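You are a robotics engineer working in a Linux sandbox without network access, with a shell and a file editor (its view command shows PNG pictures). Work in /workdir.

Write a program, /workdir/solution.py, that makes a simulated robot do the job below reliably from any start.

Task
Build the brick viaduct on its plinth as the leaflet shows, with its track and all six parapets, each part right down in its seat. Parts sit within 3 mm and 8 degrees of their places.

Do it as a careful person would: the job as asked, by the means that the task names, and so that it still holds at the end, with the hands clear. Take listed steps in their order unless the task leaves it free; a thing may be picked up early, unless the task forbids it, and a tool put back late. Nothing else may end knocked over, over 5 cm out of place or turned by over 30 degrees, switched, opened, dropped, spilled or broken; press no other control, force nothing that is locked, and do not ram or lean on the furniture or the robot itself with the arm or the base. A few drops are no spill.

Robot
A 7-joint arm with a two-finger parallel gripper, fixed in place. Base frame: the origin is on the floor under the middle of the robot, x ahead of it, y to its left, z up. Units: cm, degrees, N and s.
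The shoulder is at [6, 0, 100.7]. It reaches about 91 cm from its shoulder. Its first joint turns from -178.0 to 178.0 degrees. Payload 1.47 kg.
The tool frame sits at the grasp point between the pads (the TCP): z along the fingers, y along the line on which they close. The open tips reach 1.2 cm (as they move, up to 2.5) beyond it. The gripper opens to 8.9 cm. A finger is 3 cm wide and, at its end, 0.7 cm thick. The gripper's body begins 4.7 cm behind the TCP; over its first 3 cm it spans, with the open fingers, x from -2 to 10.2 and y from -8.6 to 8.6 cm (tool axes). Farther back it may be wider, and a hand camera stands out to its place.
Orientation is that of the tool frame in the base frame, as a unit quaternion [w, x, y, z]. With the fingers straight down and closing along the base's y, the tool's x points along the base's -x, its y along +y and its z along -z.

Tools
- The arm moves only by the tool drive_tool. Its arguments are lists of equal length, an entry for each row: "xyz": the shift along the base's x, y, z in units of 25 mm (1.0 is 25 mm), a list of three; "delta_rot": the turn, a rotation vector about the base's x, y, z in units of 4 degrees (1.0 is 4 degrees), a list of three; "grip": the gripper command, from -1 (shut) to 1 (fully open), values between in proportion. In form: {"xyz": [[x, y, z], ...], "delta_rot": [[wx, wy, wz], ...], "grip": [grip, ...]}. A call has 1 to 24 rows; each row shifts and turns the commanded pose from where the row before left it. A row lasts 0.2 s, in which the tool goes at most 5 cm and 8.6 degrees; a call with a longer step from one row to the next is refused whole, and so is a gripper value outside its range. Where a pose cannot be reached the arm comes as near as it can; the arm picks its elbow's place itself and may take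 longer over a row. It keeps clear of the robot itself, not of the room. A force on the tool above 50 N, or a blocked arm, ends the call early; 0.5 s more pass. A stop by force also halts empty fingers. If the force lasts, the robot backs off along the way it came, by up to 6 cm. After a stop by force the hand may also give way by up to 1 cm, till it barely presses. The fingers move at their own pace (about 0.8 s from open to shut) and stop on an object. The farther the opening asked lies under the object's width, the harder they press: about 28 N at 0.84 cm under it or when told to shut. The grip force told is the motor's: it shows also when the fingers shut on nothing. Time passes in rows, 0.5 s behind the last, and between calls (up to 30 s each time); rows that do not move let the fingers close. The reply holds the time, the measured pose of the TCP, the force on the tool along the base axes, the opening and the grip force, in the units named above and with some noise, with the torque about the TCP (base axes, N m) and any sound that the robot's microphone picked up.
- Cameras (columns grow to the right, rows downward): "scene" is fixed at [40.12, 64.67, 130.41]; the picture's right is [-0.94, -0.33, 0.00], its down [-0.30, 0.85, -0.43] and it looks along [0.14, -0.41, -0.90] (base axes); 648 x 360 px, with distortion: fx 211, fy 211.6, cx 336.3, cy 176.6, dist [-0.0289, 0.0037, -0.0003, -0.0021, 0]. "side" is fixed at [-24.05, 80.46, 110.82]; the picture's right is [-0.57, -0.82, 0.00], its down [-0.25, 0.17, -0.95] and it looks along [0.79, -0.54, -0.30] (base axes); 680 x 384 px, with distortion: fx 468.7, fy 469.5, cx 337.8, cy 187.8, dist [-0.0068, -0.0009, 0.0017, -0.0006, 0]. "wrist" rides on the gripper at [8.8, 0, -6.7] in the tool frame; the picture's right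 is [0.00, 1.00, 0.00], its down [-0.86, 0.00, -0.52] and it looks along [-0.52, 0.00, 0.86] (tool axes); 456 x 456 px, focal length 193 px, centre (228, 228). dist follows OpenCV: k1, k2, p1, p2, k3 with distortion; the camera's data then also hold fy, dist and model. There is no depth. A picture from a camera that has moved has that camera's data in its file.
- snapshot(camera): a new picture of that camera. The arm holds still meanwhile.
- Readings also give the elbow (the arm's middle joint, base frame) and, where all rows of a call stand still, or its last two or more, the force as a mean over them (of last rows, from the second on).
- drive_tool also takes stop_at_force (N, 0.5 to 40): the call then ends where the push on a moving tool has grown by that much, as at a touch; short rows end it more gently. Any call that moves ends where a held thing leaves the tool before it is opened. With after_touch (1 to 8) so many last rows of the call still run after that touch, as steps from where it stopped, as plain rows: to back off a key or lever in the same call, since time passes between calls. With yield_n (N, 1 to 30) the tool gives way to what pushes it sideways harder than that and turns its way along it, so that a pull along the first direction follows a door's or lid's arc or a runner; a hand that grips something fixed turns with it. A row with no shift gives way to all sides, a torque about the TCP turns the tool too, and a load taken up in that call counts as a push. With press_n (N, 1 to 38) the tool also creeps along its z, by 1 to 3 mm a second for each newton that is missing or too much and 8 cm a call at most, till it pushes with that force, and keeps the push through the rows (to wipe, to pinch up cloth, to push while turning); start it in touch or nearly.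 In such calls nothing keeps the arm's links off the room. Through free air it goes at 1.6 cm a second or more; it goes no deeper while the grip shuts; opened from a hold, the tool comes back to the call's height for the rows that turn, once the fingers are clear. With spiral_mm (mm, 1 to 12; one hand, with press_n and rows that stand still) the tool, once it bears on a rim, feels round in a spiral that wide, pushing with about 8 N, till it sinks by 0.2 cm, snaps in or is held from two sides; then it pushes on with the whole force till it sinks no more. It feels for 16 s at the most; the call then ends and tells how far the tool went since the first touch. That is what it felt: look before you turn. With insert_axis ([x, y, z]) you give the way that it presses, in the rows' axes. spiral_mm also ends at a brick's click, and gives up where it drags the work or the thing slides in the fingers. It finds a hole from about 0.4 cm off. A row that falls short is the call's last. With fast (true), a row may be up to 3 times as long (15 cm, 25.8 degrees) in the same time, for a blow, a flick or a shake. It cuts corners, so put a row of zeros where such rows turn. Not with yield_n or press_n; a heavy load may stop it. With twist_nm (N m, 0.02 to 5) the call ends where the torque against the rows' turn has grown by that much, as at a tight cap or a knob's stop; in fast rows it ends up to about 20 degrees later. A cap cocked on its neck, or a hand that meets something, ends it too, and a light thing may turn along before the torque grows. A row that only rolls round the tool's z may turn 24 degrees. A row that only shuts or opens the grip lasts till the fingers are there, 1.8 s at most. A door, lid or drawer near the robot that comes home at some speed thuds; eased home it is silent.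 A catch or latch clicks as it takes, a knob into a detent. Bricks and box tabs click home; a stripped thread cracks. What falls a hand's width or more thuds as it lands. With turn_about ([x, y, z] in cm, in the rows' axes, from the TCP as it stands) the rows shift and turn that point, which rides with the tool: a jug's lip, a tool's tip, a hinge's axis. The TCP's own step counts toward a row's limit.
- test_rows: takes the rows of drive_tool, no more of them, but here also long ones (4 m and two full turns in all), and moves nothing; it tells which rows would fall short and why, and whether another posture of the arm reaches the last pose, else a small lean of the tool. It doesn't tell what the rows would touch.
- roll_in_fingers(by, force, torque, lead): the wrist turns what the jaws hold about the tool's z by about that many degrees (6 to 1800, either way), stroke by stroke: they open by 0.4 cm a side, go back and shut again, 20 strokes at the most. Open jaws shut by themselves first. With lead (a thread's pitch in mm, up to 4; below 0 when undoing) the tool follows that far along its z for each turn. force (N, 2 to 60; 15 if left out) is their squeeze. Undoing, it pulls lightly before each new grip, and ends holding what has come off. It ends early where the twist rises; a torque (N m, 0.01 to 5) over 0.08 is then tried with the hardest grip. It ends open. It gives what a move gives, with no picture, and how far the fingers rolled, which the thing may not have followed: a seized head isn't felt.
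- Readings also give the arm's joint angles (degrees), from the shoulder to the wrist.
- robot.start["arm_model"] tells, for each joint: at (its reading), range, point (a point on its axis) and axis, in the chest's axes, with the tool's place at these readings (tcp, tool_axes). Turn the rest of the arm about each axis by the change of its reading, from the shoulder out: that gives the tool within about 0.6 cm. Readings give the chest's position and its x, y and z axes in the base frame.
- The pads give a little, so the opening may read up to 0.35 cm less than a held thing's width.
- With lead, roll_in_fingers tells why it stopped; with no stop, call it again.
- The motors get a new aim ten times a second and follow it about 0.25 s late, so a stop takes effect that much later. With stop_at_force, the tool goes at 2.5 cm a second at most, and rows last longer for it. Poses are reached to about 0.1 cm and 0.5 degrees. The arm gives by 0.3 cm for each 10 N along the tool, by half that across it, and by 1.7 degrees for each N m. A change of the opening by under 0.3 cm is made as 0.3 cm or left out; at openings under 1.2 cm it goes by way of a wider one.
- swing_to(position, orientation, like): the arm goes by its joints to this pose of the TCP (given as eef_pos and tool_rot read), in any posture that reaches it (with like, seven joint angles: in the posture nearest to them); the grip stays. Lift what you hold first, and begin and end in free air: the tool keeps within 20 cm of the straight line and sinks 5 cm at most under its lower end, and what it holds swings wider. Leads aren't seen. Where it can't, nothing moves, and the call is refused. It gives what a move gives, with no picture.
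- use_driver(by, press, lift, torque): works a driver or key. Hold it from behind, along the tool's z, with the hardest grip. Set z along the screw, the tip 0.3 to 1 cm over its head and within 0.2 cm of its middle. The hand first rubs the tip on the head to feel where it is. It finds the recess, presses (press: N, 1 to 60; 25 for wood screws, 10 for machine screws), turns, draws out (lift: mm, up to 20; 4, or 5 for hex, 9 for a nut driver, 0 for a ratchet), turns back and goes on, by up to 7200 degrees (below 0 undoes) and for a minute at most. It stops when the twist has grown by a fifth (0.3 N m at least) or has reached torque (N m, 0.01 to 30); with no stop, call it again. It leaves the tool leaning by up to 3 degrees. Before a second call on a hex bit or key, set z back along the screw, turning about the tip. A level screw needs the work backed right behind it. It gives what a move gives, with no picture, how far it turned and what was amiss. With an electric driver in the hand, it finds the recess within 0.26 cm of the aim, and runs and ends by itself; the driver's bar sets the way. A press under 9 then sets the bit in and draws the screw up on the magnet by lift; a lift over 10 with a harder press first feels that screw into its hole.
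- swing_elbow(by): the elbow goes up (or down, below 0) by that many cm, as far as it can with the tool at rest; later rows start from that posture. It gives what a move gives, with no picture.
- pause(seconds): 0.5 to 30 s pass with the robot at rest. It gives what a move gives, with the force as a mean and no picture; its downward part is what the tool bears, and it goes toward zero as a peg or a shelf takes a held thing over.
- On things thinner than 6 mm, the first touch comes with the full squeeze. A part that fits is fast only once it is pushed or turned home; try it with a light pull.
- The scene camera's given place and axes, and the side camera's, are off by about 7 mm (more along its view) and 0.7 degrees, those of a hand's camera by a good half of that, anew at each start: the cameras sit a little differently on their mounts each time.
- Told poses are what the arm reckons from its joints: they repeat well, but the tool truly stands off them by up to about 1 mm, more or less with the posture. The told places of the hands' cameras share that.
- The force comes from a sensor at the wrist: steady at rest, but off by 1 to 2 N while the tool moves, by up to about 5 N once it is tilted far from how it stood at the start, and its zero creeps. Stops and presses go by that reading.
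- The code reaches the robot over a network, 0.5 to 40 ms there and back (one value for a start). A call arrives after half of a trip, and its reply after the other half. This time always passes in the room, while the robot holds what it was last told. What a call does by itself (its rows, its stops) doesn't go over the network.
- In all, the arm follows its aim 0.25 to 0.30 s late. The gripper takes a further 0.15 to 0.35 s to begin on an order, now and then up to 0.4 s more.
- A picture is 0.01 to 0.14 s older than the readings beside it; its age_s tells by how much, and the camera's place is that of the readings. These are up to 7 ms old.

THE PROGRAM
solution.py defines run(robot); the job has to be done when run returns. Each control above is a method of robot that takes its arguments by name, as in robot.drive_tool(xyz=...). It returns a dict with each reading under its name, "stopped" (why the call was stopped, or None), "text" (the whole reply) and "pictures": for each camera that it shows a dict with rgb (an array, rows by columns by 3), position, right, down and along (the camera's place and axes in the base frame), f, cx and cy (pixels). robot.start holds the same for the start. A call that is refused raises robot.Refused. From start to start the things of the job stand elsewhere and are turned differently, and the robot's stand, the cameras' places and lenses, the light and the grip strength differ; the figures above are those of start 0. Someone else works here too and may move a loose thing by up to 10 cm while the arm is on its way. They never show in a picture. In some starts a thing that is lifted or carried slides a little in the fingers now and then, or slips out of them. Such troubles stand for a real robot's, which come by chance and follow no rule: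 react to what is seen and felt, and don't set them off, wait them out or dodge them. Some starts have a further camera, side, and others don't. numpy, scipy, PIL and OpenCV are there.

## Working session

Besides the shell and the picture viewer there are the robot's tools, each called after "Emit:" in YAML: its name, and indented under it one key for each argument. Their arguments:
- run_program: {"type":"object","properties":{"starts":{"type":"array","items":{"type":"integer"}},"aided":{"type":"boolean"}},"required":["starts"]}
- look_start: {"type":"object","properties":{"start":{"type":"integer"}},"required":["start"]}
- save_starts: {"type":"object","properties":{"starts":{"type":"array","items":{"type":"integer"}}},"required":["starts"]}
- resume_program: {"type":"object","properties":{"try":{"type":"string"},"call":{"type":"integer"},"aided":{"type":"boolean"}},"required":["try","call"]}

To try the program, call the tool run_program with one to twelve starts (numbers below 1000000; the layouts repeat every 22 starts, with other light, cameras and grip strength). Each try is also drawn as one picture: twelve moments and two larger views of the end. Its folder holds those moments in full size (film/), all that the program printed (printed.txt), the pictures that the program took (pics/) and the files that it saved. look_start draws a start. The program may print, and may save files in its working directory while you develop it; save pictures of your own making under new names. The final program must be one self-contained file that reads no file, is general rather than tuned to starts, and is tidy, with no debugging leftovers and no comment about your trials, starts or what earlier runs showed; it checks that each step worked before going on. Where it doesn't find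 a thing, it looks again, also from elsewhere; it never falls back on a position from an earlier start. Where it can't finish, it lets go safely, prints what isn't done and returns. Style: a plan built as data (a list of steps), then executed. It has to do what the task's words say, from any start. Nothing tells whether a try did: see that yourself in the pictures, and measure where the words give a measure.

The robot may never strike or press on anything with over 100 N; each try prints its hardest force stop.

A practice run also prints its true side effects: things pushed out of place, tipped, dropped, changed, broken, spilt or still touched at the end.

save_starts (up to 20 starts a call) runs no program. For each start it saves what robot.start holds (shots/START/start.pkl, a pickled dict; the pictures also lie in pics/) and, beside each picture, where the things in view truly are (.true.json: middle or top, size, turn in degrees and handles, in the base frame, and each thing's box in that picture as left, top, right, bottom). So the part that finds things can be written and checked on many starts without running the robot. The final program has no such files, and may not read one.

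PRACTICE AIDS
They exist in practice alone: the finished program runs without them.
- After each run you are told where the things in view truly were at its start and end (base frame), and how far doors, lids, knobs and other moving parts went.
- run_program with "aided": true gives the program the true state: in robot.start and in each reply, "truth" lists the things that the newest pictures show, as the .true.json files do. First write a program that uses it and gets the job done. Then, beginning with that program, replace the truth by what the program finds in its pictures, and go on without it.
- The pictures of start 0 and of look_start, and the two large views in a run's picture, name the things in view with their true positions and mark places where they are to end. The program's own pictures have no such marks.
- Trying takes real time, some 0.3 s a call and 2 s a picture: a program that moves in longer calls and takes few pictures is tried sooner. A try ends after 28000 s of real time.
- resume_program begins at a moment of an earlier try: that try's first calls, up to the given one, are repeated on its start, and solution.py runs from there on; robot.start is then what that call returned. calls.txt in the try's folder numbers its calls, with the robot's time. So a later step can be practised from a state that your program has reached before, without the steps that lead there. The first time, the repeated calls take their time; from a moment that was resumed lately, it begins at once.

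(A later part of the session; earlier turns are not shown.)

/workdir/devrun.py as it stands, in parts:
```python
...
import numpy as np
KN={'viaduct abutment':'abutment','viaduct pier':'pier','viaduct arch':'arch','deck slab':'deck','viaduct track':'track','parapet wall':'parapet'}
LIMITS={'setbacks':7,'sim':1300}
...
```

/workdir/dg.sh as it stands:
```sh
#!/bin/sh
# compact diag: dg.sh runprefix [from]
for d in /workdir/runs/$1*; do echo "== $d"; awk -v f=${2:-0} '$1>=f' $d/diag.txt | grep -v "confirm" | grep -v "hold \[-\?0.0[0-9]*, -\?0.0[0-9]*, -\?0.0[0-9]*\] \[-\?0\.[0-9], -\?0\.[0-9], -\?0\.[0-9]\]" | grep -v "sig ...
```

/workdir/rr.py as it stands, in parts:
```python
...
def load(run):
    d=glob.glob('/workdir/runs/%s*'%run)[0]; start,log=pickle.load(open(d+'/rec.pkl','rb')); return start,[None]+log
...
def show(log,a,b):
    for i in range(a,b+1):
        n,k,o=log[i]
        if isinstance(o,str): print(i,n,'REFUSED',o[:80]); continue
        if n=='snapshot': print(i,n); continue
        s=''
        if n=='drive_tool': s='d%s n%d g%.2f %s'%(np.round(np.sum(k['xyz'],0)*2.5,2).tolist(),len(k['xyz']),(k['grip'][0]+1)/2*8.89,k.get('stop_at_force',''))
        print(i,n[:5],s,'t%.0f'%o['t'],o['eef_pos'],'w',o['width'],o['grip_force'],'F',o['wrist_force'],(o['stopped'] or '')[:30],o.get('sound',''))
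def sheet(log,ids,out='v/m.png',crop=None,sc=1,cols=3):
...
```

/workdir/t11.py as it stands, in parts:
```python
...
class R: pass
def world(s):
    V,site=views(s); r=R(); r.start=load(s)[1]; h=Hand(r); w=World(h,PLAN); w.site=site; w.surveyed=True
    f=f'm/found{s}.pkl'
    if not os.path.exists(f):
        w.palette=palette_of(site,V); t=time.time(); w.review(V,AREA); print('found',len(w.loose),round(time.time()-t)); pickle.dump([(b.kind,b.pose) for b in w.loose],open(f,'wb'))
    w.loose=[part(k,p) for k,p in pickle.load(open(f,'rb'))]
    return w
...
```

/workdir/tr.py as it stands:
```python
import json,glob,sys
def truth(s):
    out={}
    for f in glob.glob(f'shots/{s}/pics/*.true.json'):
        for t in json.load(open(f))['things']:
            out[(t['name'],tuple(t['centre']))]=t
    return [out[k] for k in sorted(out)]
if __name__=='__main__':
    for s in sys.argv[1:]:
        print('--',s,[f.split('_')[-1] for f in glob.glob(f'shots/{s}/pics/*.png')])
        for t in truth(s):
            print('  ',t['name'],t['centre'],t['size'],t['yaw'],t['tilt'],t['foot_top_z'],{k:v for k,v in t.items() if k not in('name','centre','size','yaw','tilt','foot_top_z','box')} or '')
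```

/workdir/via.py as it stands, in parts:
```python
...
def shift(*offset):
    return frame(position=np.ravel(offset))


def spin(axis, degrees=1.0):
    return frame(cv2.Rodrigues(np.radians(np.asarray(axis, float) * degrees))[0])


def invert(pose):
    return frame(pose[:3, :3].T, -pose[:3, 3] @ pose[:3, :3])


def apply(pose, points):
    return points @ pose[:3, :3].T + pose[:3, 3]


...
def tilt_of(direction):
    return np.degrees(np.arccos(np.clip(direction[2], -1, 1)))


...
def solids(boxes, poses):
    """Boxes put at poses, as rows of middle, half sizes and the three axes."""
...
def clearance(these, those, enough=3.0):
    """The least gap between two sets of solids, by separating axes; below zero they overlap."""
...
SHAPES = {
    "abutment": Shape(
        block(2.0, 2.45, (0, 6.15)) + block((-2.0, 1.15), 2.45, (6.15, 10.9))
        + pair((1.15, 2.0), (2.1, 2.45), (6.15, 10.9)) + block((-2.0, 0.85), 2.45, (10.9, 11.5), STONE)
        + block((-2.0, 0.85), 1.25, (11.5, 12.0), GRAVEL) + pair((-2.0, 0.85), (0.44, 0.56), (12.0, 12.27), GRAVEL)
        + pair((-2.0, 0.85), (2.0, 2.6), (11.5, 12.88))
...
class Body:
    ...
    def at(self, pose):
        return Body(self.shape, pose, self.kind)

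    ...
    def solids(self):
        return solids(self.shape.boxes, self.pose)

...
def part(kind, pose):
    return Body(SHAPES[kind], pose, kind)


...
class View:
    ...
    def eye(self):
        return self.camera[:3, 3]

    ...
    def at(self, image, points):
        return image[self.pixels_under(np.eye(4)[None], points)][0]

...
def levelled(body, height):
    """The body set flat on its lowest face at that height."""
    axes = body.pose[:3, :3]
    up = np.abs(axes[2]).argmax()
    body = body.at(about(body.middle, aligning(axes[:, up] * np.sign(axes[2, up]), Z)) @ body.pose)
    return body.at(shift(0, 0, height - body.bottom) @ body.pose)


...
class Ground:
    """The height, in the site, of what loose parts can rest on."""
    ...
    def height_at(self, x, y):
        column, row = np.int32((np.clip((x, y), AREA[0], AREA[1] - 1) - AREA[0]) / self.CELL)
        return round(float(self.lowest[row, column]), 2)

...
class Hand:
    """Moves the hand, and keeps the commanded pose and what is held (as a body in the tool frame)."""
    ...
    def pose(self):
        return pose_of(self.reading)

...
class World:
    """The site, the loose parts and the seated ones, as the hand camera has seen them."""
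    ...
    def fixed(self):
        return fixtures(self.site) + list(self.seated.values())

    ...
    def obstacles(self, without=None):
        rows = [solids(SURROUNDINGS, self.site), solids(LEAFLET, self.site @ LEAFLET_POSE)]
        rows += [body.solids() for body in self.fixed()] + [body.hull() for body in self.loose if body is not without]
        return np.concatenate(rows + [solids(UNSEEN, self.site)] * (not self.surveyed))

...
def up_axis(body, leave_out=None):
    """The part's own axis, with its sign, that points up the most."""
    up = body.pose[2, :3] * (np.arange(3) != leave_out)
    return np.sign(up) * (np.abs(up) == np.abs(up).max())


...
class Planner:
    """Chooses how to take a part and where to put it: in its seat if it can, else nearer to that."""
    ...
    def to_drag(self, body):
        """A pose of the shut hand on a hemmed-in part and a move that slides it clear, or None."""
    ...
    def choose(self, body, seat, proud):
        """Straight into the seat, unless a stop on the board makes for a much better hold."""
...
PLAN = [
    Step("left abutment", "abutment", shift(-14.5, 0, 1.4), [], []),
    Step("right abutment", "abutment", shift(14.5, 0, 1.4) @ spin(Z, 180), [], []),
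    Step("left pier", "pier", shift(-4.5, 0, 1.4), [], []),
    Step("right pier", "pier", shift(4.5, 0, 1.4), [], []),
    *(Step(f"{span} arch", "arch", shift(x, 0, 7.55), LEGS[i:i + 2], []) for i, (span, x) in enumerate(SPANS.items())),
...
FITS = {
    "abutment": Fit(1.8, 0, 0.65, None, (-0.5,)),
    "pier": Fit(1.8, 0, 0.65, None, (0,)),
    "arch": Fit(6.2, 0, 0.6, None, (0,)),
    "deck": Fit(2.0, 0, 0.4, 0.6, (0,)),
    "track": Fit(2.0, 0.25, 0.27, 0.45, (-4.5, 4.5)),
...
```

```bash
cd /workdir; ./dg.sh 016_start10 250; ./dg.sh 016_start14 250 | head -80
```

```text
== /workdir/runs/016_start10
 258 398 insert [0,0] gap 0.03 seat [0.04,-0.01]
 266 408 judge dec(-9.06,-0.09,12.55 y-180 t0) 0.84 [-0.0] e[-0.07,-0.0,0.0] t0
 266 408 PLAN right deck dec(-21.98,-14.03,0.60 y90 t0) seat cost 1.8 w5.6 o7.4 t0>0 sq1
 281 431 insert [0,0] gap 0.05 seat [-0.03,-0.08]
 289 440 judge dec(9.03,-0.03,12.55 y180 t0) 0.8 [0.02] e[-0.09,0.06,0.01] t0
 289 440 PLAN left track tra(-8.50,-15.51,1.10 y0 t0) seat cost 2.5 w2.5 o4.3 t0>0 sq1
 297 451 gauge 0.03
 307 464 insert [0,0] gap 0.15 seat [0.07,0.01]
 318 478 judge tra(-6.74,0.03,13.30 y-0 t0) 0.71 [-0.05,-0.02] e[-0.09,0.05,0.05] t0
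 318 478 PLAN right track tra(8.49,-15.52,1.10 y-0 t0) seat cost 2.5 w2.5 o4.3 t0>0 sq1
 326 489 gauge 0.01
 336 504 insert [0,0] gap 0.11 seat [0.04,-0.03]
 347 519 judge tra(6.84,0.03,13.30 y-0 t0) 0.7 [-0.02,-0.03] e[-0.09,0.06,0.05] t0
 347 519 PLAN far left parapet par(37.45,-17.03,1.15 y0 t0) seat cost 2.0 w0.6 o2.4 t0>0 sq1
 365 545 insert [0,0] gap -0.07 seat [-0.04,-0.06]
 376 560 judge par(-9.13,2.22,13.60 y0 t0) 0.9 [0.0,-0.01] e[-0.08,-0.03,0.05] t0
 376 560 PLAN far middle parapet par(25.63,-13.03,1.15 y-0 t0) seat cost 2.0 w0.6 o2.4 t0>0 sq1
 391 586 insert [0,0] gap -0.05 seat [0.11,0.0]
 402 600 judge par(0.08,2.28,13.60 y-0 t0) 0.88 [-0.01,0.02] e[-0.14,-0.03,0.05] t0
 402 600 PLAN far right parapet par(25.63,-17.04,1.15 y-0 t0) seat cost 2.0 w0.6 o2.4 t0>0 sq1
 418 627 insert [0,0] gap -0.06 seat [0.03,-0.04]
 429 641 judge par(8.99,2.22,13.60 y-0 t0) 0.96 [0.0,0.0] e[-0.13,0.06,0.05] t0
 429 641 PLAN near left parapet par(45.84,-14.21,-0.35 y86 t0) seat cost 2.2 w0.6 o2.4 t0>0 sq1
 445 673 insert [0,0] gap 0.41 seat [0.03,0.06]
 451 679 insert [0,1] gap 0.43 seat [-0.02,-0.02]
 456 685 insert [0,2] gap -0.0 seat [-0.05,-0.04]
 467 699 judge par(-9.06,-2.23,13.60 y-0 t0) 0.94 [0.0,0.01] e[-0.08,-0.02,0.05] t0
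 467 699 PLAN near middle parapet par(37.45,-9.02,1.15 y0 t0) seat cost 2.7 w0.6 o1.3 t0>0 sq1
 482 726 insert [0,0] gap -0.07 seat [0.06,0.02]
 493 739 judge par(0.02,-2.31,13.60 y-0 t0) 0.92 [0.0,0.0] 
 493 739 PLAN near right parapet par(33.74,-6.60,0.85 y174 t0) seat cost 2.3 w0.6 o2.4 t0>0 sq1
 509 762 insert [0,0] gap 0.01 seat [0.0,-0.05]
 520 776 judge par(9.02,-2.21,13.60 y180 t0) 0.94 [0.0,0.0] 
 520 776 !! not done: []
== /workdir/runs/016_start14
 254 379 insert [0,0] gap 0.05 seat [0.11,0.12]
 262 389 judge dec(0.14,0.10,12.55 y180 t0) 0.78 [-0.03] e[0.01,-0.01,-0.04] t0
 262 389 PLAN left deck dec(-21.99,-14.01,0.60 y90 t0) seat cost 1.8 w5.6 o7.4 t0>0 sq1
 277 413 insert [0,0] gap 0.42 seat [0.05,0.14]
 282 418 insert [0,1] gap 0.46 seat [0.05,0.14]
 287 423 insert [0,2] gap 0.5 seat [0.05,0.14]
 292 428 insert [0,3] gap 0.05 seat [0.03,0.13]
 300 438 judge dec(-9.03,0.04,12.55 y180 t0) 0.84 [-0.01] e[0.04,-0.07,-0.04] t0
 300 438 PLAN right deck dec(-30.56,-14.02,0.60 y90 t0) seat cost 1.8 w5.6 o7.4 t0>0 sq1
 315 462 insert [0,0] gap 0.41 seat [0.1,0.03]
 320 468 insert [0,1] gap 0.09 seat [0.08,0.05]
 328 478 judge dec(9.14,0.09,12.55 y180 t0) 0.77 [-0.01] e[0.11,-0.02,-0.04] t0
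 328 478 PLAN left track tra(-8.44,-15.50,1.10 y-0 t0) seat cost 3.1 w2.5 o4.3 t0>0 sq1
 337 490 gauge 0.01
 348 504 insert [0,0] gap 0.31 seat [0.08,0.09]
 354 511 insert [0,1] gap 0.18 seat [0.07,0.11]
 359 516 insert [0,2] gap 0.35 seat [0.08,0.09]
 365 523 insert [0,3] gap 0.17 seat [0.07,0.12]
 370 528 insert [0,4] gap 0.39 seat [0.07,0.11]
 375 533 insert [0,5] gap 0.35 seat [0.07,0.09]
 376 534 !! left track: the left track does not go into its seat
 385 546 stand tra(-33.01,-9.47,0.47 y-45 t0) 0.05
 400 566 PLAN left track tra(-32.96,-9.44,0.40 y-46 t0) seat cost 3.0 w2.5 o4.3 t0>0 sq1
 407 577 gauge 0.01
 417 590 insert [0,0] gap 0.13 seat [0.07,0.09]
 428 605 judge tra(-6.74,0.09,13.30 y-1 t0) 0.53 [-0.05,-0.06] e[0.03,-0.02,0.0] t0
 428 605 PLAN right track tra(8.49,-15.51,1.10 y0 t0) seat cost 3.2 w2.5 o4.3 t0>0 sq1
 436 617 gauge 0.01
 447 631 insert [0,0] gap 0.32 seat [0.08,0.01]
 452 636 insert [0,1] gap 0.33 seat [0.11,0.0]
 458 642 insert [0,2] gap 0.36 seat [0.1,-0.0]
 463 648 insert [0,3] gap 0.33 seat [0.13,-0.01]
 468 653 insert [0,4] gap 0.39 seat [0.11,-0.07]
 474 659 insert [0,5] gap 0.38 seat [0.11,0.03]
 475 660 !! right track: the right track does not go into its seat
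 484 672 stand tra(-32.99,-9.51,0.50 y-45 t0) 0.1
 500 694 PLAN right track tra(-32.94,-9.49,0.40 y-45 t0) seat cost 3.0 w2.5 o4.3 t0>0 sq1
 507 705 gauge 0.01
 517 718 insert [0,0] gap 0.33 seat [0.09,0.08]
 522 724 insert [0,1] gap 0.17 seat [0.11,-0.05]
 528 730 insert [0,2] gap 0.36 seat [0.11,-0.05]
 533 736 insert [0,3] gap 0.21 seat [0.1,-0.06]
 538 741 insert [0,4] gap 0.37 seat [0.11,-0.04]
 543 746 insert [0,5] gap 0.36 seat [0.09,0.01]
 544 747 !! right track: the right track does not go into its seat
 553 759 stand tra(-33.03,-9.47,0.49 y-45 t0) 0.09
 569 790 PLAN right track tra(-32.97,-9.47,0.40 y-45 t0) seat cost 3.0 w2.5 o4.3 t0>0 sq1
 576 802 gauge 0.03
 587 816 insert [0,0] gap 0.35 seat [0.12,0.08]
 592 821 insert [0,1] gap 0.32 seat [0.09,0.04]
 597 826 insert [0,2] gap 0.34 seat [0.13,-0.01]
 602 832 insert [0,3] gap 0.37 seat [0.14,-0.07]
 607 837 insert [0,4] gap 0.36 seat [0.14,-0.08]
 612 843 insert [0,5] gap 0.36 seat [0.11,0.01]
 613 844 !! right track: the right track does not go into its seat
 622 856 stand tra(-33.04,-9.47,0.49 y-45 t0) 0.09
 637 879 PLAN right track tra(-33.00,-9.52,0.40 y-45 t0) seat cost 3.0 w2.5 o4.3 t0>0 sq1
 641 884 sight [0.01,0.05,-0.0] 0.38 
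 641 884 !! right track: a track is not where it was
 649 898 PLAN right track tra(-25.96,-9.55,0.40 y135 t0) seat cost 3.0 w2.5 o4.3 t0>0 sq1
 655 907 gauge 0.02
 665 920 insert [0,0] gap 0.16 seat [0.11,0.01]
 671 927 insert [0,1] gap 0.15 seat [0.1,-0.07]
 682 942 judge tra(6.90,-0.06,13.30 y180 t0) 0.47 [-0.05,-0.05] e[-0.04,0.03,0.0] t0
 682 942 PLAN far left parapet par(37.43,-8.98,1.15 y-0 t0) seat cost 2.0 w0.6 o2.4 t0>0 sq1
 698 968 insert [0,0] gap -0.06 seat [0.03,0.07]
 709 982 judge par(-8.97,2.40,13.60 y-1 t0) 0.87 [-0.01,-0.0] 
 709 982 PLAN far middle parapet par(37.41,-12.98,1.15 y-0 t0) seat cost 2.0 w0.6 o2.4 t0>0 sq1
 725 1010 insert [0,0] gap -0.05 seat [0.16,0.02]
 736 1025 judge par(0.18,2.24,13.60 y-0 t0) 0.94 [-0.02,-0.03] e[0.05,0.02,0.0] t0
 736 1025 PLAN far right parapet par(25.60,-12.99,1.15 y0 t0) seat cost 2.0 w0.6 o2.4 t0>0 sq1
 752 1047 insert [0,0] gap 0.38 seat [0.03,0.12]
 758 1054 insert [0,1] gap -0.05 seat [0.02,-0.04]
 769 1068 judge par(9.11,2.23,13.60 y-0 t0) 0.98 [-0.03,-0.01] e[-0.03,0.02,0.0] t0
 769 1068 PLAN near left parapet par(25.59,-16.98,1.15 y0 t0) seat cost 2.0 w0.6 o2.4 t0>0 sq1
 784 1090 insert [0,0] gap -0.06 seat [-0.05,0.09]
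 795 1104 judge par(-8.99,-2.23,13.60 y-1 t0) 0.94 [-0.0,-0.03] e[-0.02,0.06,0.0] t0
 795 1104 PLAN near middle parapet par(37.39,-16.97,1.15 y0 t0) seat cost 2.0 w0.6 o2.4 t0>0 sq1
 810 1130 insert [0,0] gap -0.05 seat [0.12,-0.06]
```

View /workdir/runs/016_start10/film.png

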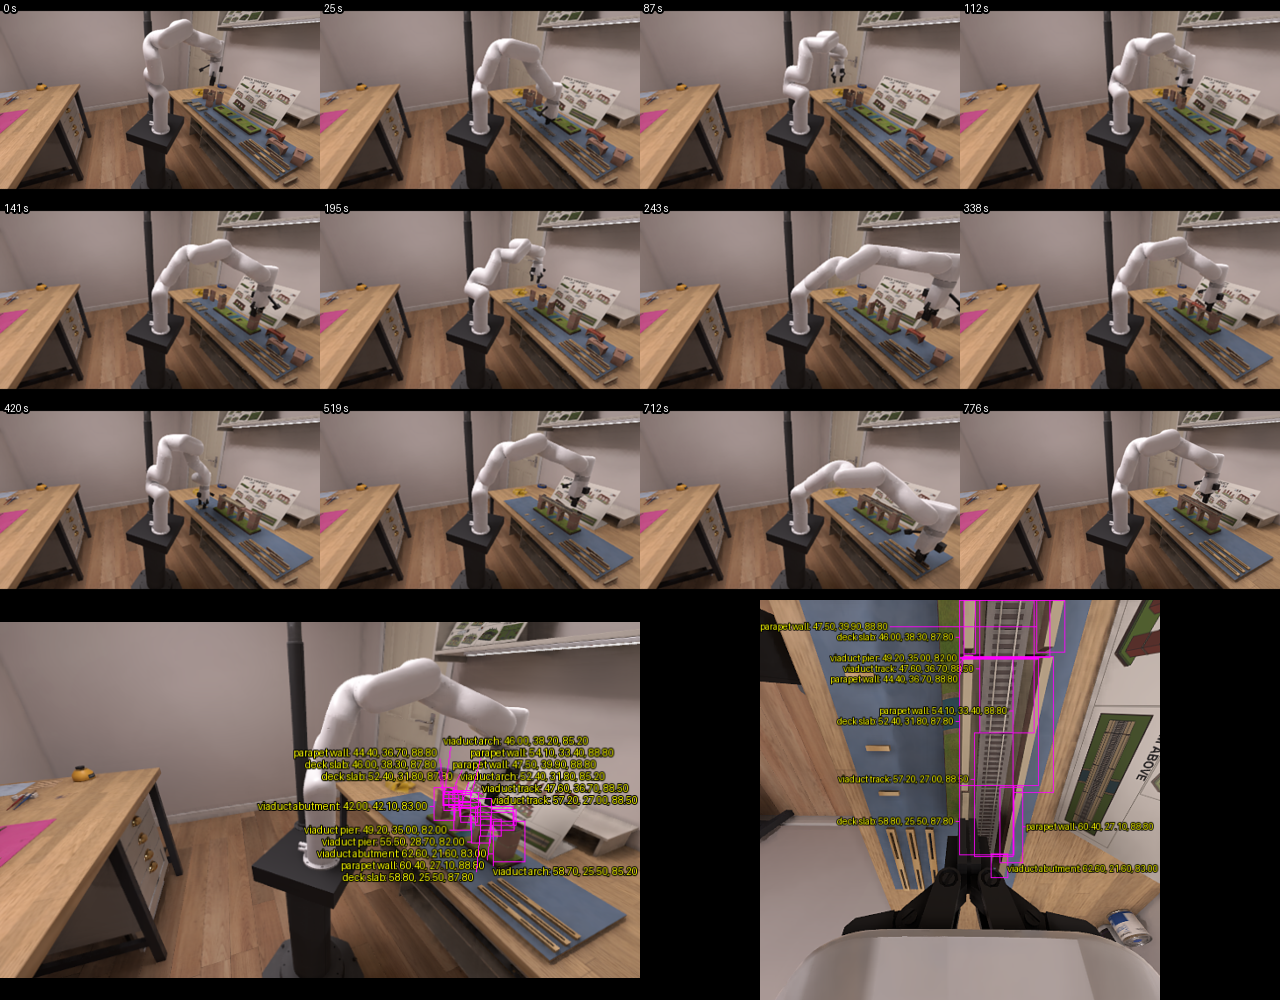

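```bash
cd /workdir; cat > q1.py <<'E'
from rr import *
start,log=load('016_start14')
for i in range(340,675):
    n,k,o=log[i]
    if n=='snapshot':
        T=[t for t in o['truth'] if t['name'] in('deck slab','viaduct track') and t['centre'][2]>85]
        if any(t['name']=='viaduct track' and t['centre'][2]>89 for t in T):
            j=i+1
            while not (log[j][0]=='drive_tool' and log[j][2]['stopped']) and j<i+5: j+=1
            print(i,' '.join('%s%s y%s t%s|'%(t['name'][:1],np.round(np.array(t['centre'])-(54.5,0.5,87.8),2).tolist(),t['yaw'],t['tilt']) for t in sorted(T,key=lambda t:(t['name'],t['centre'][1]))).replace(', ',','), log[j][2]['eef_pos'],log[j][2]['wrist_force'])
print(T[0])
E
python q1.py
```

```text
344 d[0.1,-9.0,0.0] y90.0 t0| d[0.1,-0.1,0.0] y90.0 t0| d[0.1,9.1,0.0] y90.0 t0| v[0.0,6.8,2.7] y-90.0 t0| [54.71, 7.24, 91.07] [0.0, -0.5, 1.0]
350 d[0.1,-9.0,0.0] y90.0 t0| d[0.1,-0.1,0.0] y90.0 t0| d[0.1,9.1,0.0] y90.0 t0| v[0.2,6.7,2.7] y-91.0 t0| [54.62, 7.22, 90.92] [-0.5, -0.6, 1.1]
356 d[0.1,-9.0,0.0] y90.0 t0| d[0.0,-0.1,0.0] y90.0 t0| d[0.1,9.1,0.0] y89.0 t0| v[0.0,6.7,2.6] y-91.0 t0| [54.78, 7.27, 91.08] [-0.1, -0.5, 1.3]
361 d[0.1,-9.0,0.0] y90.0 t0| d[0.0,-0.1,0.0] y90.0 t0| d[0.1,9.1,0.0] y89.0 t0| v[0.2,6.8,2.7] y-91.0 t0| [54.56, 7.28, 90.9] [-0.2, -0.6, 1.1]
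367 d[0.1,-9.0,0.0] y90.0 t0| d[0.0,-0.1,0.0] y90.0 t0| d[0.1,9.1,0.0] y89.0 t0| v[0.0,6.8,2.6] y-91.0 t0| [54.93, 7.25, 91.11] [0.0, -0.3, 1.0]
372 d[0.1,-9.0,0.0] y90.0 t0| d[0.0,-0.1,0.0] y90.0 t0| d[0.1,9.1,0.0] y89.0 t0| v[0.4,6.8,2.6] y-91.0 t0| [54.4, 7.19, 91.07] [-0.3, -0.3, 1.5]
378 d[0.1,-9.0,0.0] y90.0 t0| d[0.0,-0.1,0.0] y90.0 t0| d[0.1,9.1,0.0] y89.0 t0| v[-0.2,6.7,4.6] y-91.0 t0| [44.99, 33.47, 80.31] [-0.2, -0.2, 0.4]
414 d[0.1,-9.0,0.0] y90.0 t0| d[0.0,-0.1,0.0] y90.0 t0| d[0.1,9.1,0.0] y89.0 t0| v[0.1,6.7,2.6] y-91.0 t0| [54.62, 7.31, 90.89] [-0.2, -0.6, 1.2]
443 d[0.1,-9.0,0.0] y90.0 t0| d[0.0,0.0,0.0] y89.0 t0| d[0.1,9.1,0.0] y89.0 t0| v[0.1,-6.8,2.7] y-91.0 t0| v[0.1,6.8,0.7] y-91.0 t0| [54.52, -6.45, 91.07] [-0.5, 0.0, 1.6]
449 d[0.1,-9.1,0.0] y90.0 t0| d[0.0,0.0,0.0] y89.0 t0| d[0.1,9.1,0.0] y89.0 t0| v[0.0,-6.9,2.6] y-90.0 t0| v[0.1,6.8,0.7] y-91.0 t0| [54.49, -6.43, 91.07] [-0.5, -0.7, 0.6]
454 d[0.0,-9.1,0.0] y90.0 t0| d[0.0,0.0,0.0] y89.0 t0| d[0.1,9.1,0.0] y89.0 t0| v[0.0,-6.8,2.6] y-90.0 t0| v[0.1,6.8,0.7] y-91.0 t0| [54.7, -6.37, 91.09] [-0.3, -0.3, 1.3]
460 d[0.0,-9.1,0.0] y90.0 t0| d[0.0,0.0,0.0] y89.0 t0| d[0.1,9.1,0.0] y89.0 t0| v[0.1,-6.8,2.7] y-90.0 t0| v[0.1,6.8,0.7] y-91.0 t0| [54.37, -6.44, 91.05] [-0.3, -0.7, 0.8]
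465 d[-0.1,-9.1,0.0] y90.0 t0| d[0.0,0.0,0.0] y89.0 t0| d[0.1,9.1,0.0] y89.0 t0| v[-0.1,-6.9,2.7] y-90.0 t0| v[0.1,6.8,0.7] y-91.0 t0| [54.76, -6.44, 91.11] [-0.5, -0.5, 1.1]
470 d[-0.1,-9.1,0.0] y90.0 t0| d[0.0,0.0,0.0] y89.0 t0| d[0.1,9.1,0.0] y89.0 t0| v[0.2,-6.9,2.6] y-90.0 t0| v[0.1,6.8,0.7] y-91.0 t0| [54.24, -6.41, 91.1] [-0.1, -0.7, 1.3]
477 d[-0.1,-9.1,0.0] y90.0 t0| d[0.0,0.0,0.0] y89.0 t0| d[0.1,9.1,0.0] y89.0 t0| v[-0.3,-6.8,4.6] y-90.0 t0| v[0.1,6.8,0.7] y-91.0 t0| [44.97, 33.4, 80.4] [-0.1, -0.5, 1.0]
514 d[-0.1,-9.1,0.0] y90.0 t0| d[0.0,0.0,0.0] y89.0 t0| d[0.1,9.1,0.0] y89.0 t0| v[0.0,-6.9,2.6] y-91.0 t0| v[0.1,6.8,0.7] y-91.0 t0| [54.66, -6.35, 91.08] [-0.4, -0.2, 1.5]
519 d[-0.1,-9.1,0.0] y90.0 t0| d[0.0,0.0,0.0] y89.0 t0| d[0.1,9.1,0.0] y89.0 t0| v[0.1,-6.8,2.7] y-91.0 t0| v[0.1,6.8,0.7] y-91.0 t0| [54.47, -6.4, 90.91] [-0.7, -0.6, 1.7]
524 d[-0.1,-9.1,0.0] y90.0 t0| d[0.0,0.0,0.0] y90.0 t0| d[0.1,9.1,0.0] y89.0 t0| v[0.0,-6.8,2.6] y-91.0 t0| v[0.1,6.8,0.7] y-91.0 t0| [54.64, -6.35, 91.09] [-0.5, -0.7, 1.3]
530 d[-0.1,-9.1,0.0] y90.0 t0| d[0.0,0.0,0.0] y90.0 t0| d[0.1,9.1,0.0] y89.0 t0| v[0.1,-6.8,2.7] y-91.0 t0| v[0.1,6.8,0.7] y-91.0 t0| [54.42, -6.38, 90.93] [-0.3, -0.7, 1.7]
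535 d[-0.1,-9.1,0.0] y90.0 t0| d[0.0,0.0,0.0] y89.0 t0| d[0.1,9.1,0.0] y89.0 t0| v[-0.2,-6.9,2.6] y-91.0 t0| v[0.1,6.8,0.7] y-91.0 t0| [54.81, -6.39, 91.09] [-0.3, -0.6, 1.2]
540 d[-0.1,-9.1,0.0] y90.0 t0| d[0.0,0.0,0.0] y90.0 t0| d[0.1,9.1,0.0] y89.0 t0| v[0.2,-6.9,2.6] y-91.0 t0| v[0.1,6.8,0.7] y-91.0 t0| [54.28, -6.36, 91.07] [-0.6, -0.7, 1.6]
546 d[-0.1,-9.1,0.0] y90.0 t0| d[0.0,0.0,0.0] y90.0 t0| d[0.1,9.1,0.0] y89.0 t0| v[-0.2,-6.8,4.6] y-91.0 t0| v[0.1,6.8,0.7] y-91.0 t0| [45.04, 33.51, 80.31] [-0.5, -0.4, 1.0]
583 d[-0.1,-9.1,0.0] y90.0 t0| d[0.0,0.0,0.0] y90.0 t0| d[0.1,9.1,0.0] y89.0 t0| v[0.0,-6.8,2.7] y-90.0 t0| v[0.1,6.8,0.7] y-91.0 t0| [54.69, -6.4, 91.12] [0.1, -0.7, 1.3]
589 d[-0.1,-9.1,0.0] y90.0 t0| d[0.0,0.0,0.0] y90.0 t0| d[0.1,9.1,0.0] y89.0 t0| v[0.1,-6.8,2.6] y-90.0 t0| v[0.1,6.8,0.7] y-91.0 t0| [54.54, -6.39, 91.08] [-0.2, -0.6, 1.4]
594 d[0.0,-9.1,0.0] y90.0 t0| d[0.0,0.0,0.0] y90.0 t0| d[0.1,9.1,0.0] y89.0 t0| v[0.0,-6.8,2.6] y-90.0 t0| v[0.1,6.8,0.7] y-91.0 t0| [54.67, -6.42, 91.09] [-0.2, -0.4, 1.3]
599 d[0.0,-9.1,0.0] y90.0 t0| d[0.0,0.0,0.0] y90.0 t0| d[0.1,9.1,0.0] y89.0 t0| v[0.1,-6.9,2.7] y-90.0 t0| v[0.1,6.8,0.7] y-91.0 t0| [54.32, -6.39, 91.12] [-0.1, -0.7, 1.4]
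604 d[0.0,-9.1,0.0] y90.0 t0| d[0.0,0.0,0.0] y90.0 t0| d[0.1,9.1,0.0] y89.0 t0| v[-0.2,-6.9,2.6] y-90.0 t0| v[0.1,6.8,0.7] y-91.0 t0| [54.74, -6.42, 91.1] [-0.1, -0.3, 1.6]
609 d[0.0,-9.1,0.0] y90.0 t0| d[0.0,0.0,0.0] y90.0 t0| d[0.1,9.1,0.0] y89.0 t0| v[0.2,-6.9,2.6] y-90.0 t0| v[0.1,6.8,0.7] y-91.0 t0| [54.26, -6.35, 91.1] [-0.1, -0.7, 1.1]
615 d[0.0,-9.1,0.0] y90.0 t0| d[0.0,0.0,0.0] y90.0 t0| d[0.1,9.1,0.0] y89.0 t0| v[-0.2,-6.9,4.7] y-90.0 t0| v[0.1,6.8,0.7] y-91.0 t0| [44.97, 33.52, 80.37] [0.1, -0.9, 0.5]
662 d[0.0,-9.1,0.0] y90.0 t0| d[0.0,0.0,0.0] y90.0 t0| d[0.1,9.1,0.0] y89.0 t0| v[0.0,-6.9,2.6] y-90.0 t0| v[0.1,6.8,0.7] y-91.0 t0| [54.51, -6.4, 90.89] [0.2, -0.7, 0.9]
667 d[0.0,-9.1,0.0] y90.0 t0| d[0.0,0.0,0.0] y90.0 t0| d[0.1,9.1,0.0] y89.0 t0| v[0.0,-6.9,2.6] y-90.0 t0| v[0.1,6.8,0.7] y-91.0 t0| [54.46, -6.38, 90.87] [-0.1, -0.4, 1.1]
{'name': 'viaduct track', 'centre': [54.6, 7.3, 88.5], 'size': [13.5, 2.5, 0.8], 'yaw': -91.0, 'tilt': 0, 'foot_top_z': [88.1, 88.9]}
```

```bash
cd /workdir; ./dg.sh 016_start8 380 | cut -c1-130; ./dg.sh 016_start6 150 | grep -v "insert\|PLAN.*seat cost [12]\|judge" | head -40
```

```text
== /workdir/runs/016_start8
 396 611 insert [0,0] gap -0.07 seat [-0.04,0.07]
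 407 626 judge par(-9.04,2.41,13.60 y0 t0) 0.86 [-0.0,-0.0] 
 407 626 PLAN far middle parapet par(25.59,-13.03,1.15 y-0 t0) seat cost 2.0 w0.6 o2.4 t0>0 sq1
 422 651 insert [0,0] gap -0.03 seat [-0.01,0.1]
 433 665 judge par(-0.02,2.38,13.60 y-0 t0) 0.85 [-0.0,-0.0] e[-0.07,-0.0,0.03] t0
 433 665 PLAN far right parapet par(25.59,-17.02,1.15 y-0 t0) seat cost 2.0 w0.6 o2.4 t0>0 sq1
 443 682 STOP the held thing left the tool; the commanded pose is now the measured one
 443 682 !! far right parapet: a parapet has left the fingers
 476 739 PLAN far right parapet par(46.72,-16.60,-0.35 y129 t0) seat cost 2.5 w0.6 o2.4 t10>10 sq1
 488 761 hold [-0.15,0.0,-0.01] [0.0,-5.2,-0.0] [0.63,0.68,0.68,0.68,0.63] e[0.11,-0.01,0.23] t0
 491 765 insert [0,0] gap 1.03 seat [-0.03,0.08]
 496 770 insert [1,0] gap 0.54 seat [-0.01,0.11]
 502 776 insert [1,1] gap 0.54 seat [0.0,0.05]
 508 782 insert [1,2] gap 0.55 seat [-0.01,-0.03]
 513 787 insert [1,3] gap 0.79 seat [0.01,-0.02]
 519 793 insert [1,4] gap 0.96 seat [0.01,-0.08]
 524 798 insert [2,4] gap 0.91 seat [0.0,-0.07]
 529 802 insert [3,4] gap 1.03 seat [-0.0,-0.06]
 534 807 insert [4,4] gap 0.89 seat [0.0,-0.05]
 540 812 insert [5,4] gap 1.05 seat [0.02,-0.07]
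 541 813 !! far right parapet: the far right parapet does not go into its seat
 549 824 stand par(-36.03,5.59,1.32 y90 t0) 0.47
 564 845 PLAN far right parapet par(-36.04,5.69,0.85 y90 t0) seat cost 2.2 w0.6 o2.4 t0>0 sq1
 578 871 insert [0,0] gap 0.03 seat [0.03,-0.07]
 589 885 judge par(8.99,2.20,13.60 y180 t0) 0.81 [0.01,0.01] e[-0.16,0.02,0.03] t0
 597 897 PLAN near left parapet par(35.64,9.21,0.85 y174 t0) seat cost 3.4 w0.6 o2.4 t20>20 sq1
 611 920 insert [0,0] gap -0.03 seat [-0.05,0.13]
 622 934 judge par(-9.08,-2.19,13.60 y180 t0) 0.86 [-0.03,0.0] 
 630 946 PLAN near middle parapet par(15.37,-3.75,2.49 y-1 t90) None
 630 946 !! near middle parapet: a parapet can be neither grasped nor pushed
 637 959 PLAN near middle parapet par(15.39,-3.74,2.49 y-1 t90) None
 637 959 !! near middle parapet: a parapet can be neither grasped nor pushed
 647 978 PLAN near middle parapet par(15.40,-3.77,2.49 y-0 t90) None
 647 978 !! near middle parapet: a parapet can be neither grasped nor pushed
== /workdir/runs/016_start6
 159 250 PLAN middle arch arc(30.10,-7.02,2.40 y81 t0) seat cost 0.9 w4.0 o5.8 t0>0 sq1
 193 302 STOP stopped in row 4: the held thing left the tool; the commanded pose is now the measured one
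 193 302 !! right arch: a arch has left the fingers
 208 320 PLAN right arch arc(47.81,10.54,0.88 y97 t90) arc(-33.00,5.50,4.14 y-180 t90) cost 4.9 w4.8 o6.6 t48>44 sq1
 221 336 REFUSED swing_to it found no way there; nothing moved
 228 355 stand arc(-33.00,5.59,4.12 y61 t90) -0.02
 237 369 PLAN right arch arc(-32.94,5.54,4.14 y46 t90) arc(-33.00,5.50,4.14 y1 t90) cost 11.5 w4.0 o5.8 t0>0 sq1
 252 392 stand arc(-33.04,5.53,4.08 y-22 t90) -0.07
 261 406 PLAN right arch arc(-33.04,5.53,4.14 y124 t90) arc(-33.00,5.50,4.14 y124 t90) cost 11.5 w4.0 o5.8 t0>0 sq1
 275 426 stand arc(-33.00,5.48,4.12 y-37 t90) -0.03
 284 441 PLAN right arch arc(-33.02,5.52,4.14 y99 t90) arc(-33.00,5.50,4.14 y99 t90) cost 11.5 w4.0 o5.8 t0>0 sq1
 298 461 stand arc(-32.97,5.56,4.09 y-31 t90) -0.06
 307 475 PLAN right arch arc(-32.98,5.60,4.14 y128 t90) arc(-33.00,5.50,4.14 y128 t90) cost 11.5 w4.0 o5.8 t0>0 sq1
 321 496 stand arc(-32.98,5.49,4.10 y-35 t90) -0.05
 330 510 PLAN right arch arc(-33.01,5.51,4.14 y57 t90) arc(-33.00,5.50,4.14 y57 t90) cost 11.5 w4.0 o5.8 t0>0 sq1
 344 532 stand arc(-33.04,5.50,4.10 y-32 t90) -0.05
 353 546 PLAN right arch arc(-33.05,5.55,4.14 y101 t90) arc(-33.00,5.50,4.14 y100 t90) cost 11.5 w4.0 o5.8 t0>0 sq1
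 367 566 stand arc(-33.01,5.51,4.13 y-2 t90) -0.02
 376 580 PLAN right arch arc(-33.04,5.57,4.14 y76 t90) arc(-33.00,5.50,4.14 y76 t90) cost 11.5 w4.0 o5.8 t0>0 sq1
 390 600 stand arc(-33.03,5.49,4.10 y-34 t90) -0.05
 399 614 PLAN right arch arc(-33.03,5.53,4.14 y73 t90) arc(-33.00,5.50,4.14 y73 t90) cost 11.5 w4.0 o5.8 t0>0 sq1
 413 634 stand arc(-33.06,5.49,4.08 y-26 t90) -0.08
 434 664 hold [-0.0,-0.0,0.34] [0.1,0.2,-0.1] [0.91,1.04,1.04,1.04,0.76] e[0.04,0.03,0.01] t0
 478 726 gauge 0.01
 586 878 hold [0.08,-0.0,1.19] [-0.1,11.5,-0.1] [0.8,0.81,0.81,0.78,0.86] 
 596 892 rub 0.42
 603 906 !! near left parapet: the near left parapet is not down in its seat
 665 997 !! not done: ['right arch','right deck','right track','far right parapet','near right parapet']
```

```bash
cd /workdir; cat t1.py | head -30; cat > t12.py <<'E'
"""planner on random landed poses: t12.py kinds n seed"""
from t11 import *
import via
UPS=[np.eye(4),spin(X,180),spin(X,90),spin(X,-90),spin(Y,90),spin(Y,-90)]; UN=['up','over','side','side','end','end']
HOME={'abutment':(-32,0),'pier':(-32,0),'arch':(32,0),'deck':(-30,-13),'track':(0,-14),'parapet':(31,-13)}
PF={'abutment':[0,0,2,3,4,5,4,5,1],'pier':[0,4,5,4,5,2,3,1],'arch':[0,1,2,3,2,3,4,5],'deck':[0,1,0,1,1,2],'track':[0,1,1,1,2],'parapet':[2,3,2,3,2,3,1]}
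def base(s):
    f=f'm/w{s}.pkl'
    if not os.path.exists(f):
        w=world(s); st=dict(w.hand.robot.start); st.pop('pictures',None); pickle.dump((st,w.site,[(b.kind,b.pose) for b in w.loose]),open(f,'wb'))
    st,site,L=pickle.load(open(f,'rb')); r=R(); r.start=st; w=World(Hand(r),PLAN); w.site=site; w.surveyed=True; w.loose=[part(k,p) for k,p in L]; return w
def scene(kind,seed):
    g=np.random.default_rng(seed); s=int(g.choice([1,2,3,4,12,13,18,19,20])); w=base(s)
    idx=int(g.choice([i for i,p in enumerate(PLAN) if p.kind==kind]))
    for p in PLAN[:idx+1]:
        c=[b for b in w.loose if b.kind==p.kind]
        if c: w.loose.remove(max(c,key=lambda b:b.pose[2,2]))
        if p is not PLAN[idx]: w.seated[p.name]=part(p.kind,w.site@p.place)
    G=Ground(w.site,w.fixed()); f=int(g.choice(PF[kind]))
    for _ in range(3000):
        a=g.random()**2; xy=(1-a)*np.array(HOME[kind])+a*PLAN[idx].place[:2,3]+g.normal(size=2)*(8,6)
        if not(abs(xy[0])<50 and -23<xy[1]<13): continue
        b=part(kind,w.site@shift(*xy,0)@spin(Z,g.uniform(0,360))@UPS[f]@shift(-SHAPES[kind].middle)); b=levelled(b,w.site[2,3]+G.height_at(*xy))
        if clearance(b.at(shift(0,0,.03)@b.pose).solids(),w.obstacles())>0: break
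    w.loose.append(b); return s,w,PLAN[idx],b,UN[f]
def where(w,b): return '(%.0f,%.0f,%.1f)'%(*apply(invert(w.site),b.middle)[:2],b.bottom-w.site[2,3])+'xyz'[np.abs(b.pose[2,:3]).argmax()]+'+-'[int(up_axis(b).sum()<0)]
def play(w,step,b):
    P=Planner(w); seat=w.site@step.place; txt=where(w,b)
    for _ in range(6):
        t=P.choose(b,seat,FITS[step.kind].proud)
        if t and t.seats: return True,txt+' seat%.0f'%t.cost
        if t:
            txt+=' [%.1f t%d>%d%s]'%(t.cost,tilt_of(-(b.pose@t.grasp.pose)[:3,2]),tilt_of(-(t.goal@t.grasp.pose)[:3,2]),'' if t.grasp.square else ' skew')
            w.loose.remove(b); b=levelled(b.at(t.goal),w.site[2,3])
        else:
            d=P.to_drag(b)
            if d is None: return False,txt+' FAIL'
            w.loose.remove(b); b=b.at(shift(d[1])@b.pose); x=apply(invert(w.site),b.middle); b=levelled(b,w.site[2,3]+Ground(w.site,w.fixed()).height_at(*x[:2])); txt+=' drag t%d'%tilt_of(-d[0][:3,2])
        w.loose.append(b); txt+=where(w,b)
    return False,txt+' LOOP'
if __name__=='__main__':
    for kind in sys.argv[1].split(','):
        seeds=range(*map(int,sys.argv[2].split('-'))) if '-' in sys.argv[2] else map(int,sys.argv[2].split(','))
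        n=ok=0; T=time.time()
        for seed in seeds:
            s,w,step,b,f=scene(kind,seed); t0=time.time(); good,txt=play(w,step,b); n+=1; ok+=good
            if not good or len(sys.argv)>3 or txt.count('(')>3: print(kind,seed,'L%d'%s,txt,'%.0fs'%(time.time()-t0),flush=True)
        print('==',kind,ok,'/',n,'%.0fs'%(time.time()-T),flush=True)
E
export OMP_NUM_THREADS=1 OPENBLAS_NUM_THREADS=1; timeout 280 python t12.py arch 0-10 v; timeout 200 python -m cProfile -s tottime t12.py parapet 0-3 v | head -24 | cut -c1-150
```

```text
from via import *
import pickle,glob,time,sys
from tr import truth
def true_site(s):
    tr=[t for t in truth(s%22) if 'track' in t['name']]
    c=np.mean([t['centre'][:2] for t in tr],0); return shift(*c,75.2)@spin(Z,tr[0]['yaw'])@shift(0,15.5,0)
def load(s):
    L=pickle.load(open(glob.glob(f'/workdir/runs/01[12]_start{s}/log.pkl')[0],'rb')); return L[:-1],L[-1][1]
SS=[0,1,2,3,4,5,7,9,11,12,13,15,17,18,19,20]
if __name__=='__main__':
  for s in list(range(26))+[44,45]:
    st=pickle.load(open(f'shots/{s}/start.pkl','rb')); t=time.time(); T=true_site(s); o=[]
    for cams in (['scene'],['scene','side']):
        site,sc=spot_plinth([fixed_view(st['pictures'][c]) for c in cams],(40,0),75,range(65,92,3),1.25)
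        o+=[round(sc,2),apply(invert(T),site[:3,3]).round(1),turn_between(T,site)[2].round()]
    print(s,*o,round(time.time()-t,1))
arch 0 L19 (33,-3,0.0)y+ [15.2 t14>14 skew](-33,5,0.0)y+ [4.8 t45>43](-33,5,0.0)x- seat5 3s
arch 1 L12 (15,2,14.3)x- [11.3 t0>0](-27,1,0.0)x- [3.7 t31>57](-27,1,0.0)z+ seat1 2s
arch 2 L19 (-15,11,0.0)z+ seat1 0s
arch 3 L19 (1,5,2.2)z- [12.4 t0>0](-33,5,0.0)z- [3.7 t46>43](-33,5,0.0)x+ [11.4 t0>0](-33,5,0.0)x+ seat5 4s
arch 4 L18 (15,-10,0.0)x+ seat5 0s
arch 5 L18 (29,7,0.0)z+ seat1 0s
arch 6 L12 (27,6,0.0)y+ [5.3 t32>58](-27,1,0.0)x- seat5 1s
arch 7 L20 (32,1,0.0)y- [4.6 t19>69](27,0,0.0)x- [4.3 t19>70](-36,5,0.0)z+ seat1 2s
arch 8 L18 (15,2,14.3)z- [3.7 t45>43](-27,-9,0.0)x- seat5 0s
arch 9 L4 (29,7,0.0)x+ [12.3 t9>10](-33,6,0.0)x+ seat5 2s
== arch 10 / 10 16s
parapet 0 L19 (5,-20,0.0)y- [15.1 t0>0](-33,-12,0.0)y- [14.8 t0>0](-33,-12,0.0)y- [14.8 t0>0](-33,-12,0.0)y- [14.8 t0>0](-33,-12,0.0)y- [14.8 t0>0](-3
parapet 1 L12 (27,-13,0.7)y- [14.8 t0>0](-33,1,0.0)y- [14.8 t0>0](-33,1,0.0)y- [14.8 t0>0](-33,1,0.0)y- [14.8 t0>0](-33,1,0.0)y- [14.8 t0>0](-33,1,0.0
parapet 2 L19 (11,-20,0.0)y+ [7.9 t19>70](-33,-12,0.0)x+ seat7 6s
== parapet 1 / 3 35s
         14718467 function calls (14701749 primitive calls) in 35.141 seconds

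   Ordered by: internal time

   ncalls  tottime  percall  cumtime  percall filename:lineno(function)
   295653   13.078    0.000   13.078    0.000 {method 'reduce' of 'numpy.ufunc' objects}
    27472    7.116    0.000   23.199    0.001 via.py:100(clearance)
    46089    1.014    0.000    2.534    0.000 numeric.py:1556(cross)
   129900    0.804    0.000    0.804    0.000 {Rodrigues}
    27500    0.608    0.000    0.608    0.000 {method 'nonzero' of 'numpy.ndarray' objects}
   103028    0.603    0.000    0.603    0.000 via.py:42(apply)
    12047    0.556    0.000    1.736    0.000 via.py:841(forward)
    87904    0.536    0.000    0.536    0.000 {built-in method numpy._core._multiarray_umath.c_einsum}
   278921    0.527    0.000    0.826    0.000 numeric.py:1420(normalize_axis_tuple)
   156606    0.464    0.000    1.887    0.000 via.py:126(block)
    32960    0.458    0.000    1.275    0.000 via.py:90(solids)
   268364    0.422    0.000    0.575    0.000 _twodim_base_impl.py:176(eye)
   490221    0.394    0.000    0.554    0.000 fromnumeric.py:3523(ndim)
    10860    0.373    0.000    1.332    0.000 via.py:1201(pad_contact)
   138289    0.367    0.000    1.348    0.000 numeric.py:1482(moveaxis)
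```

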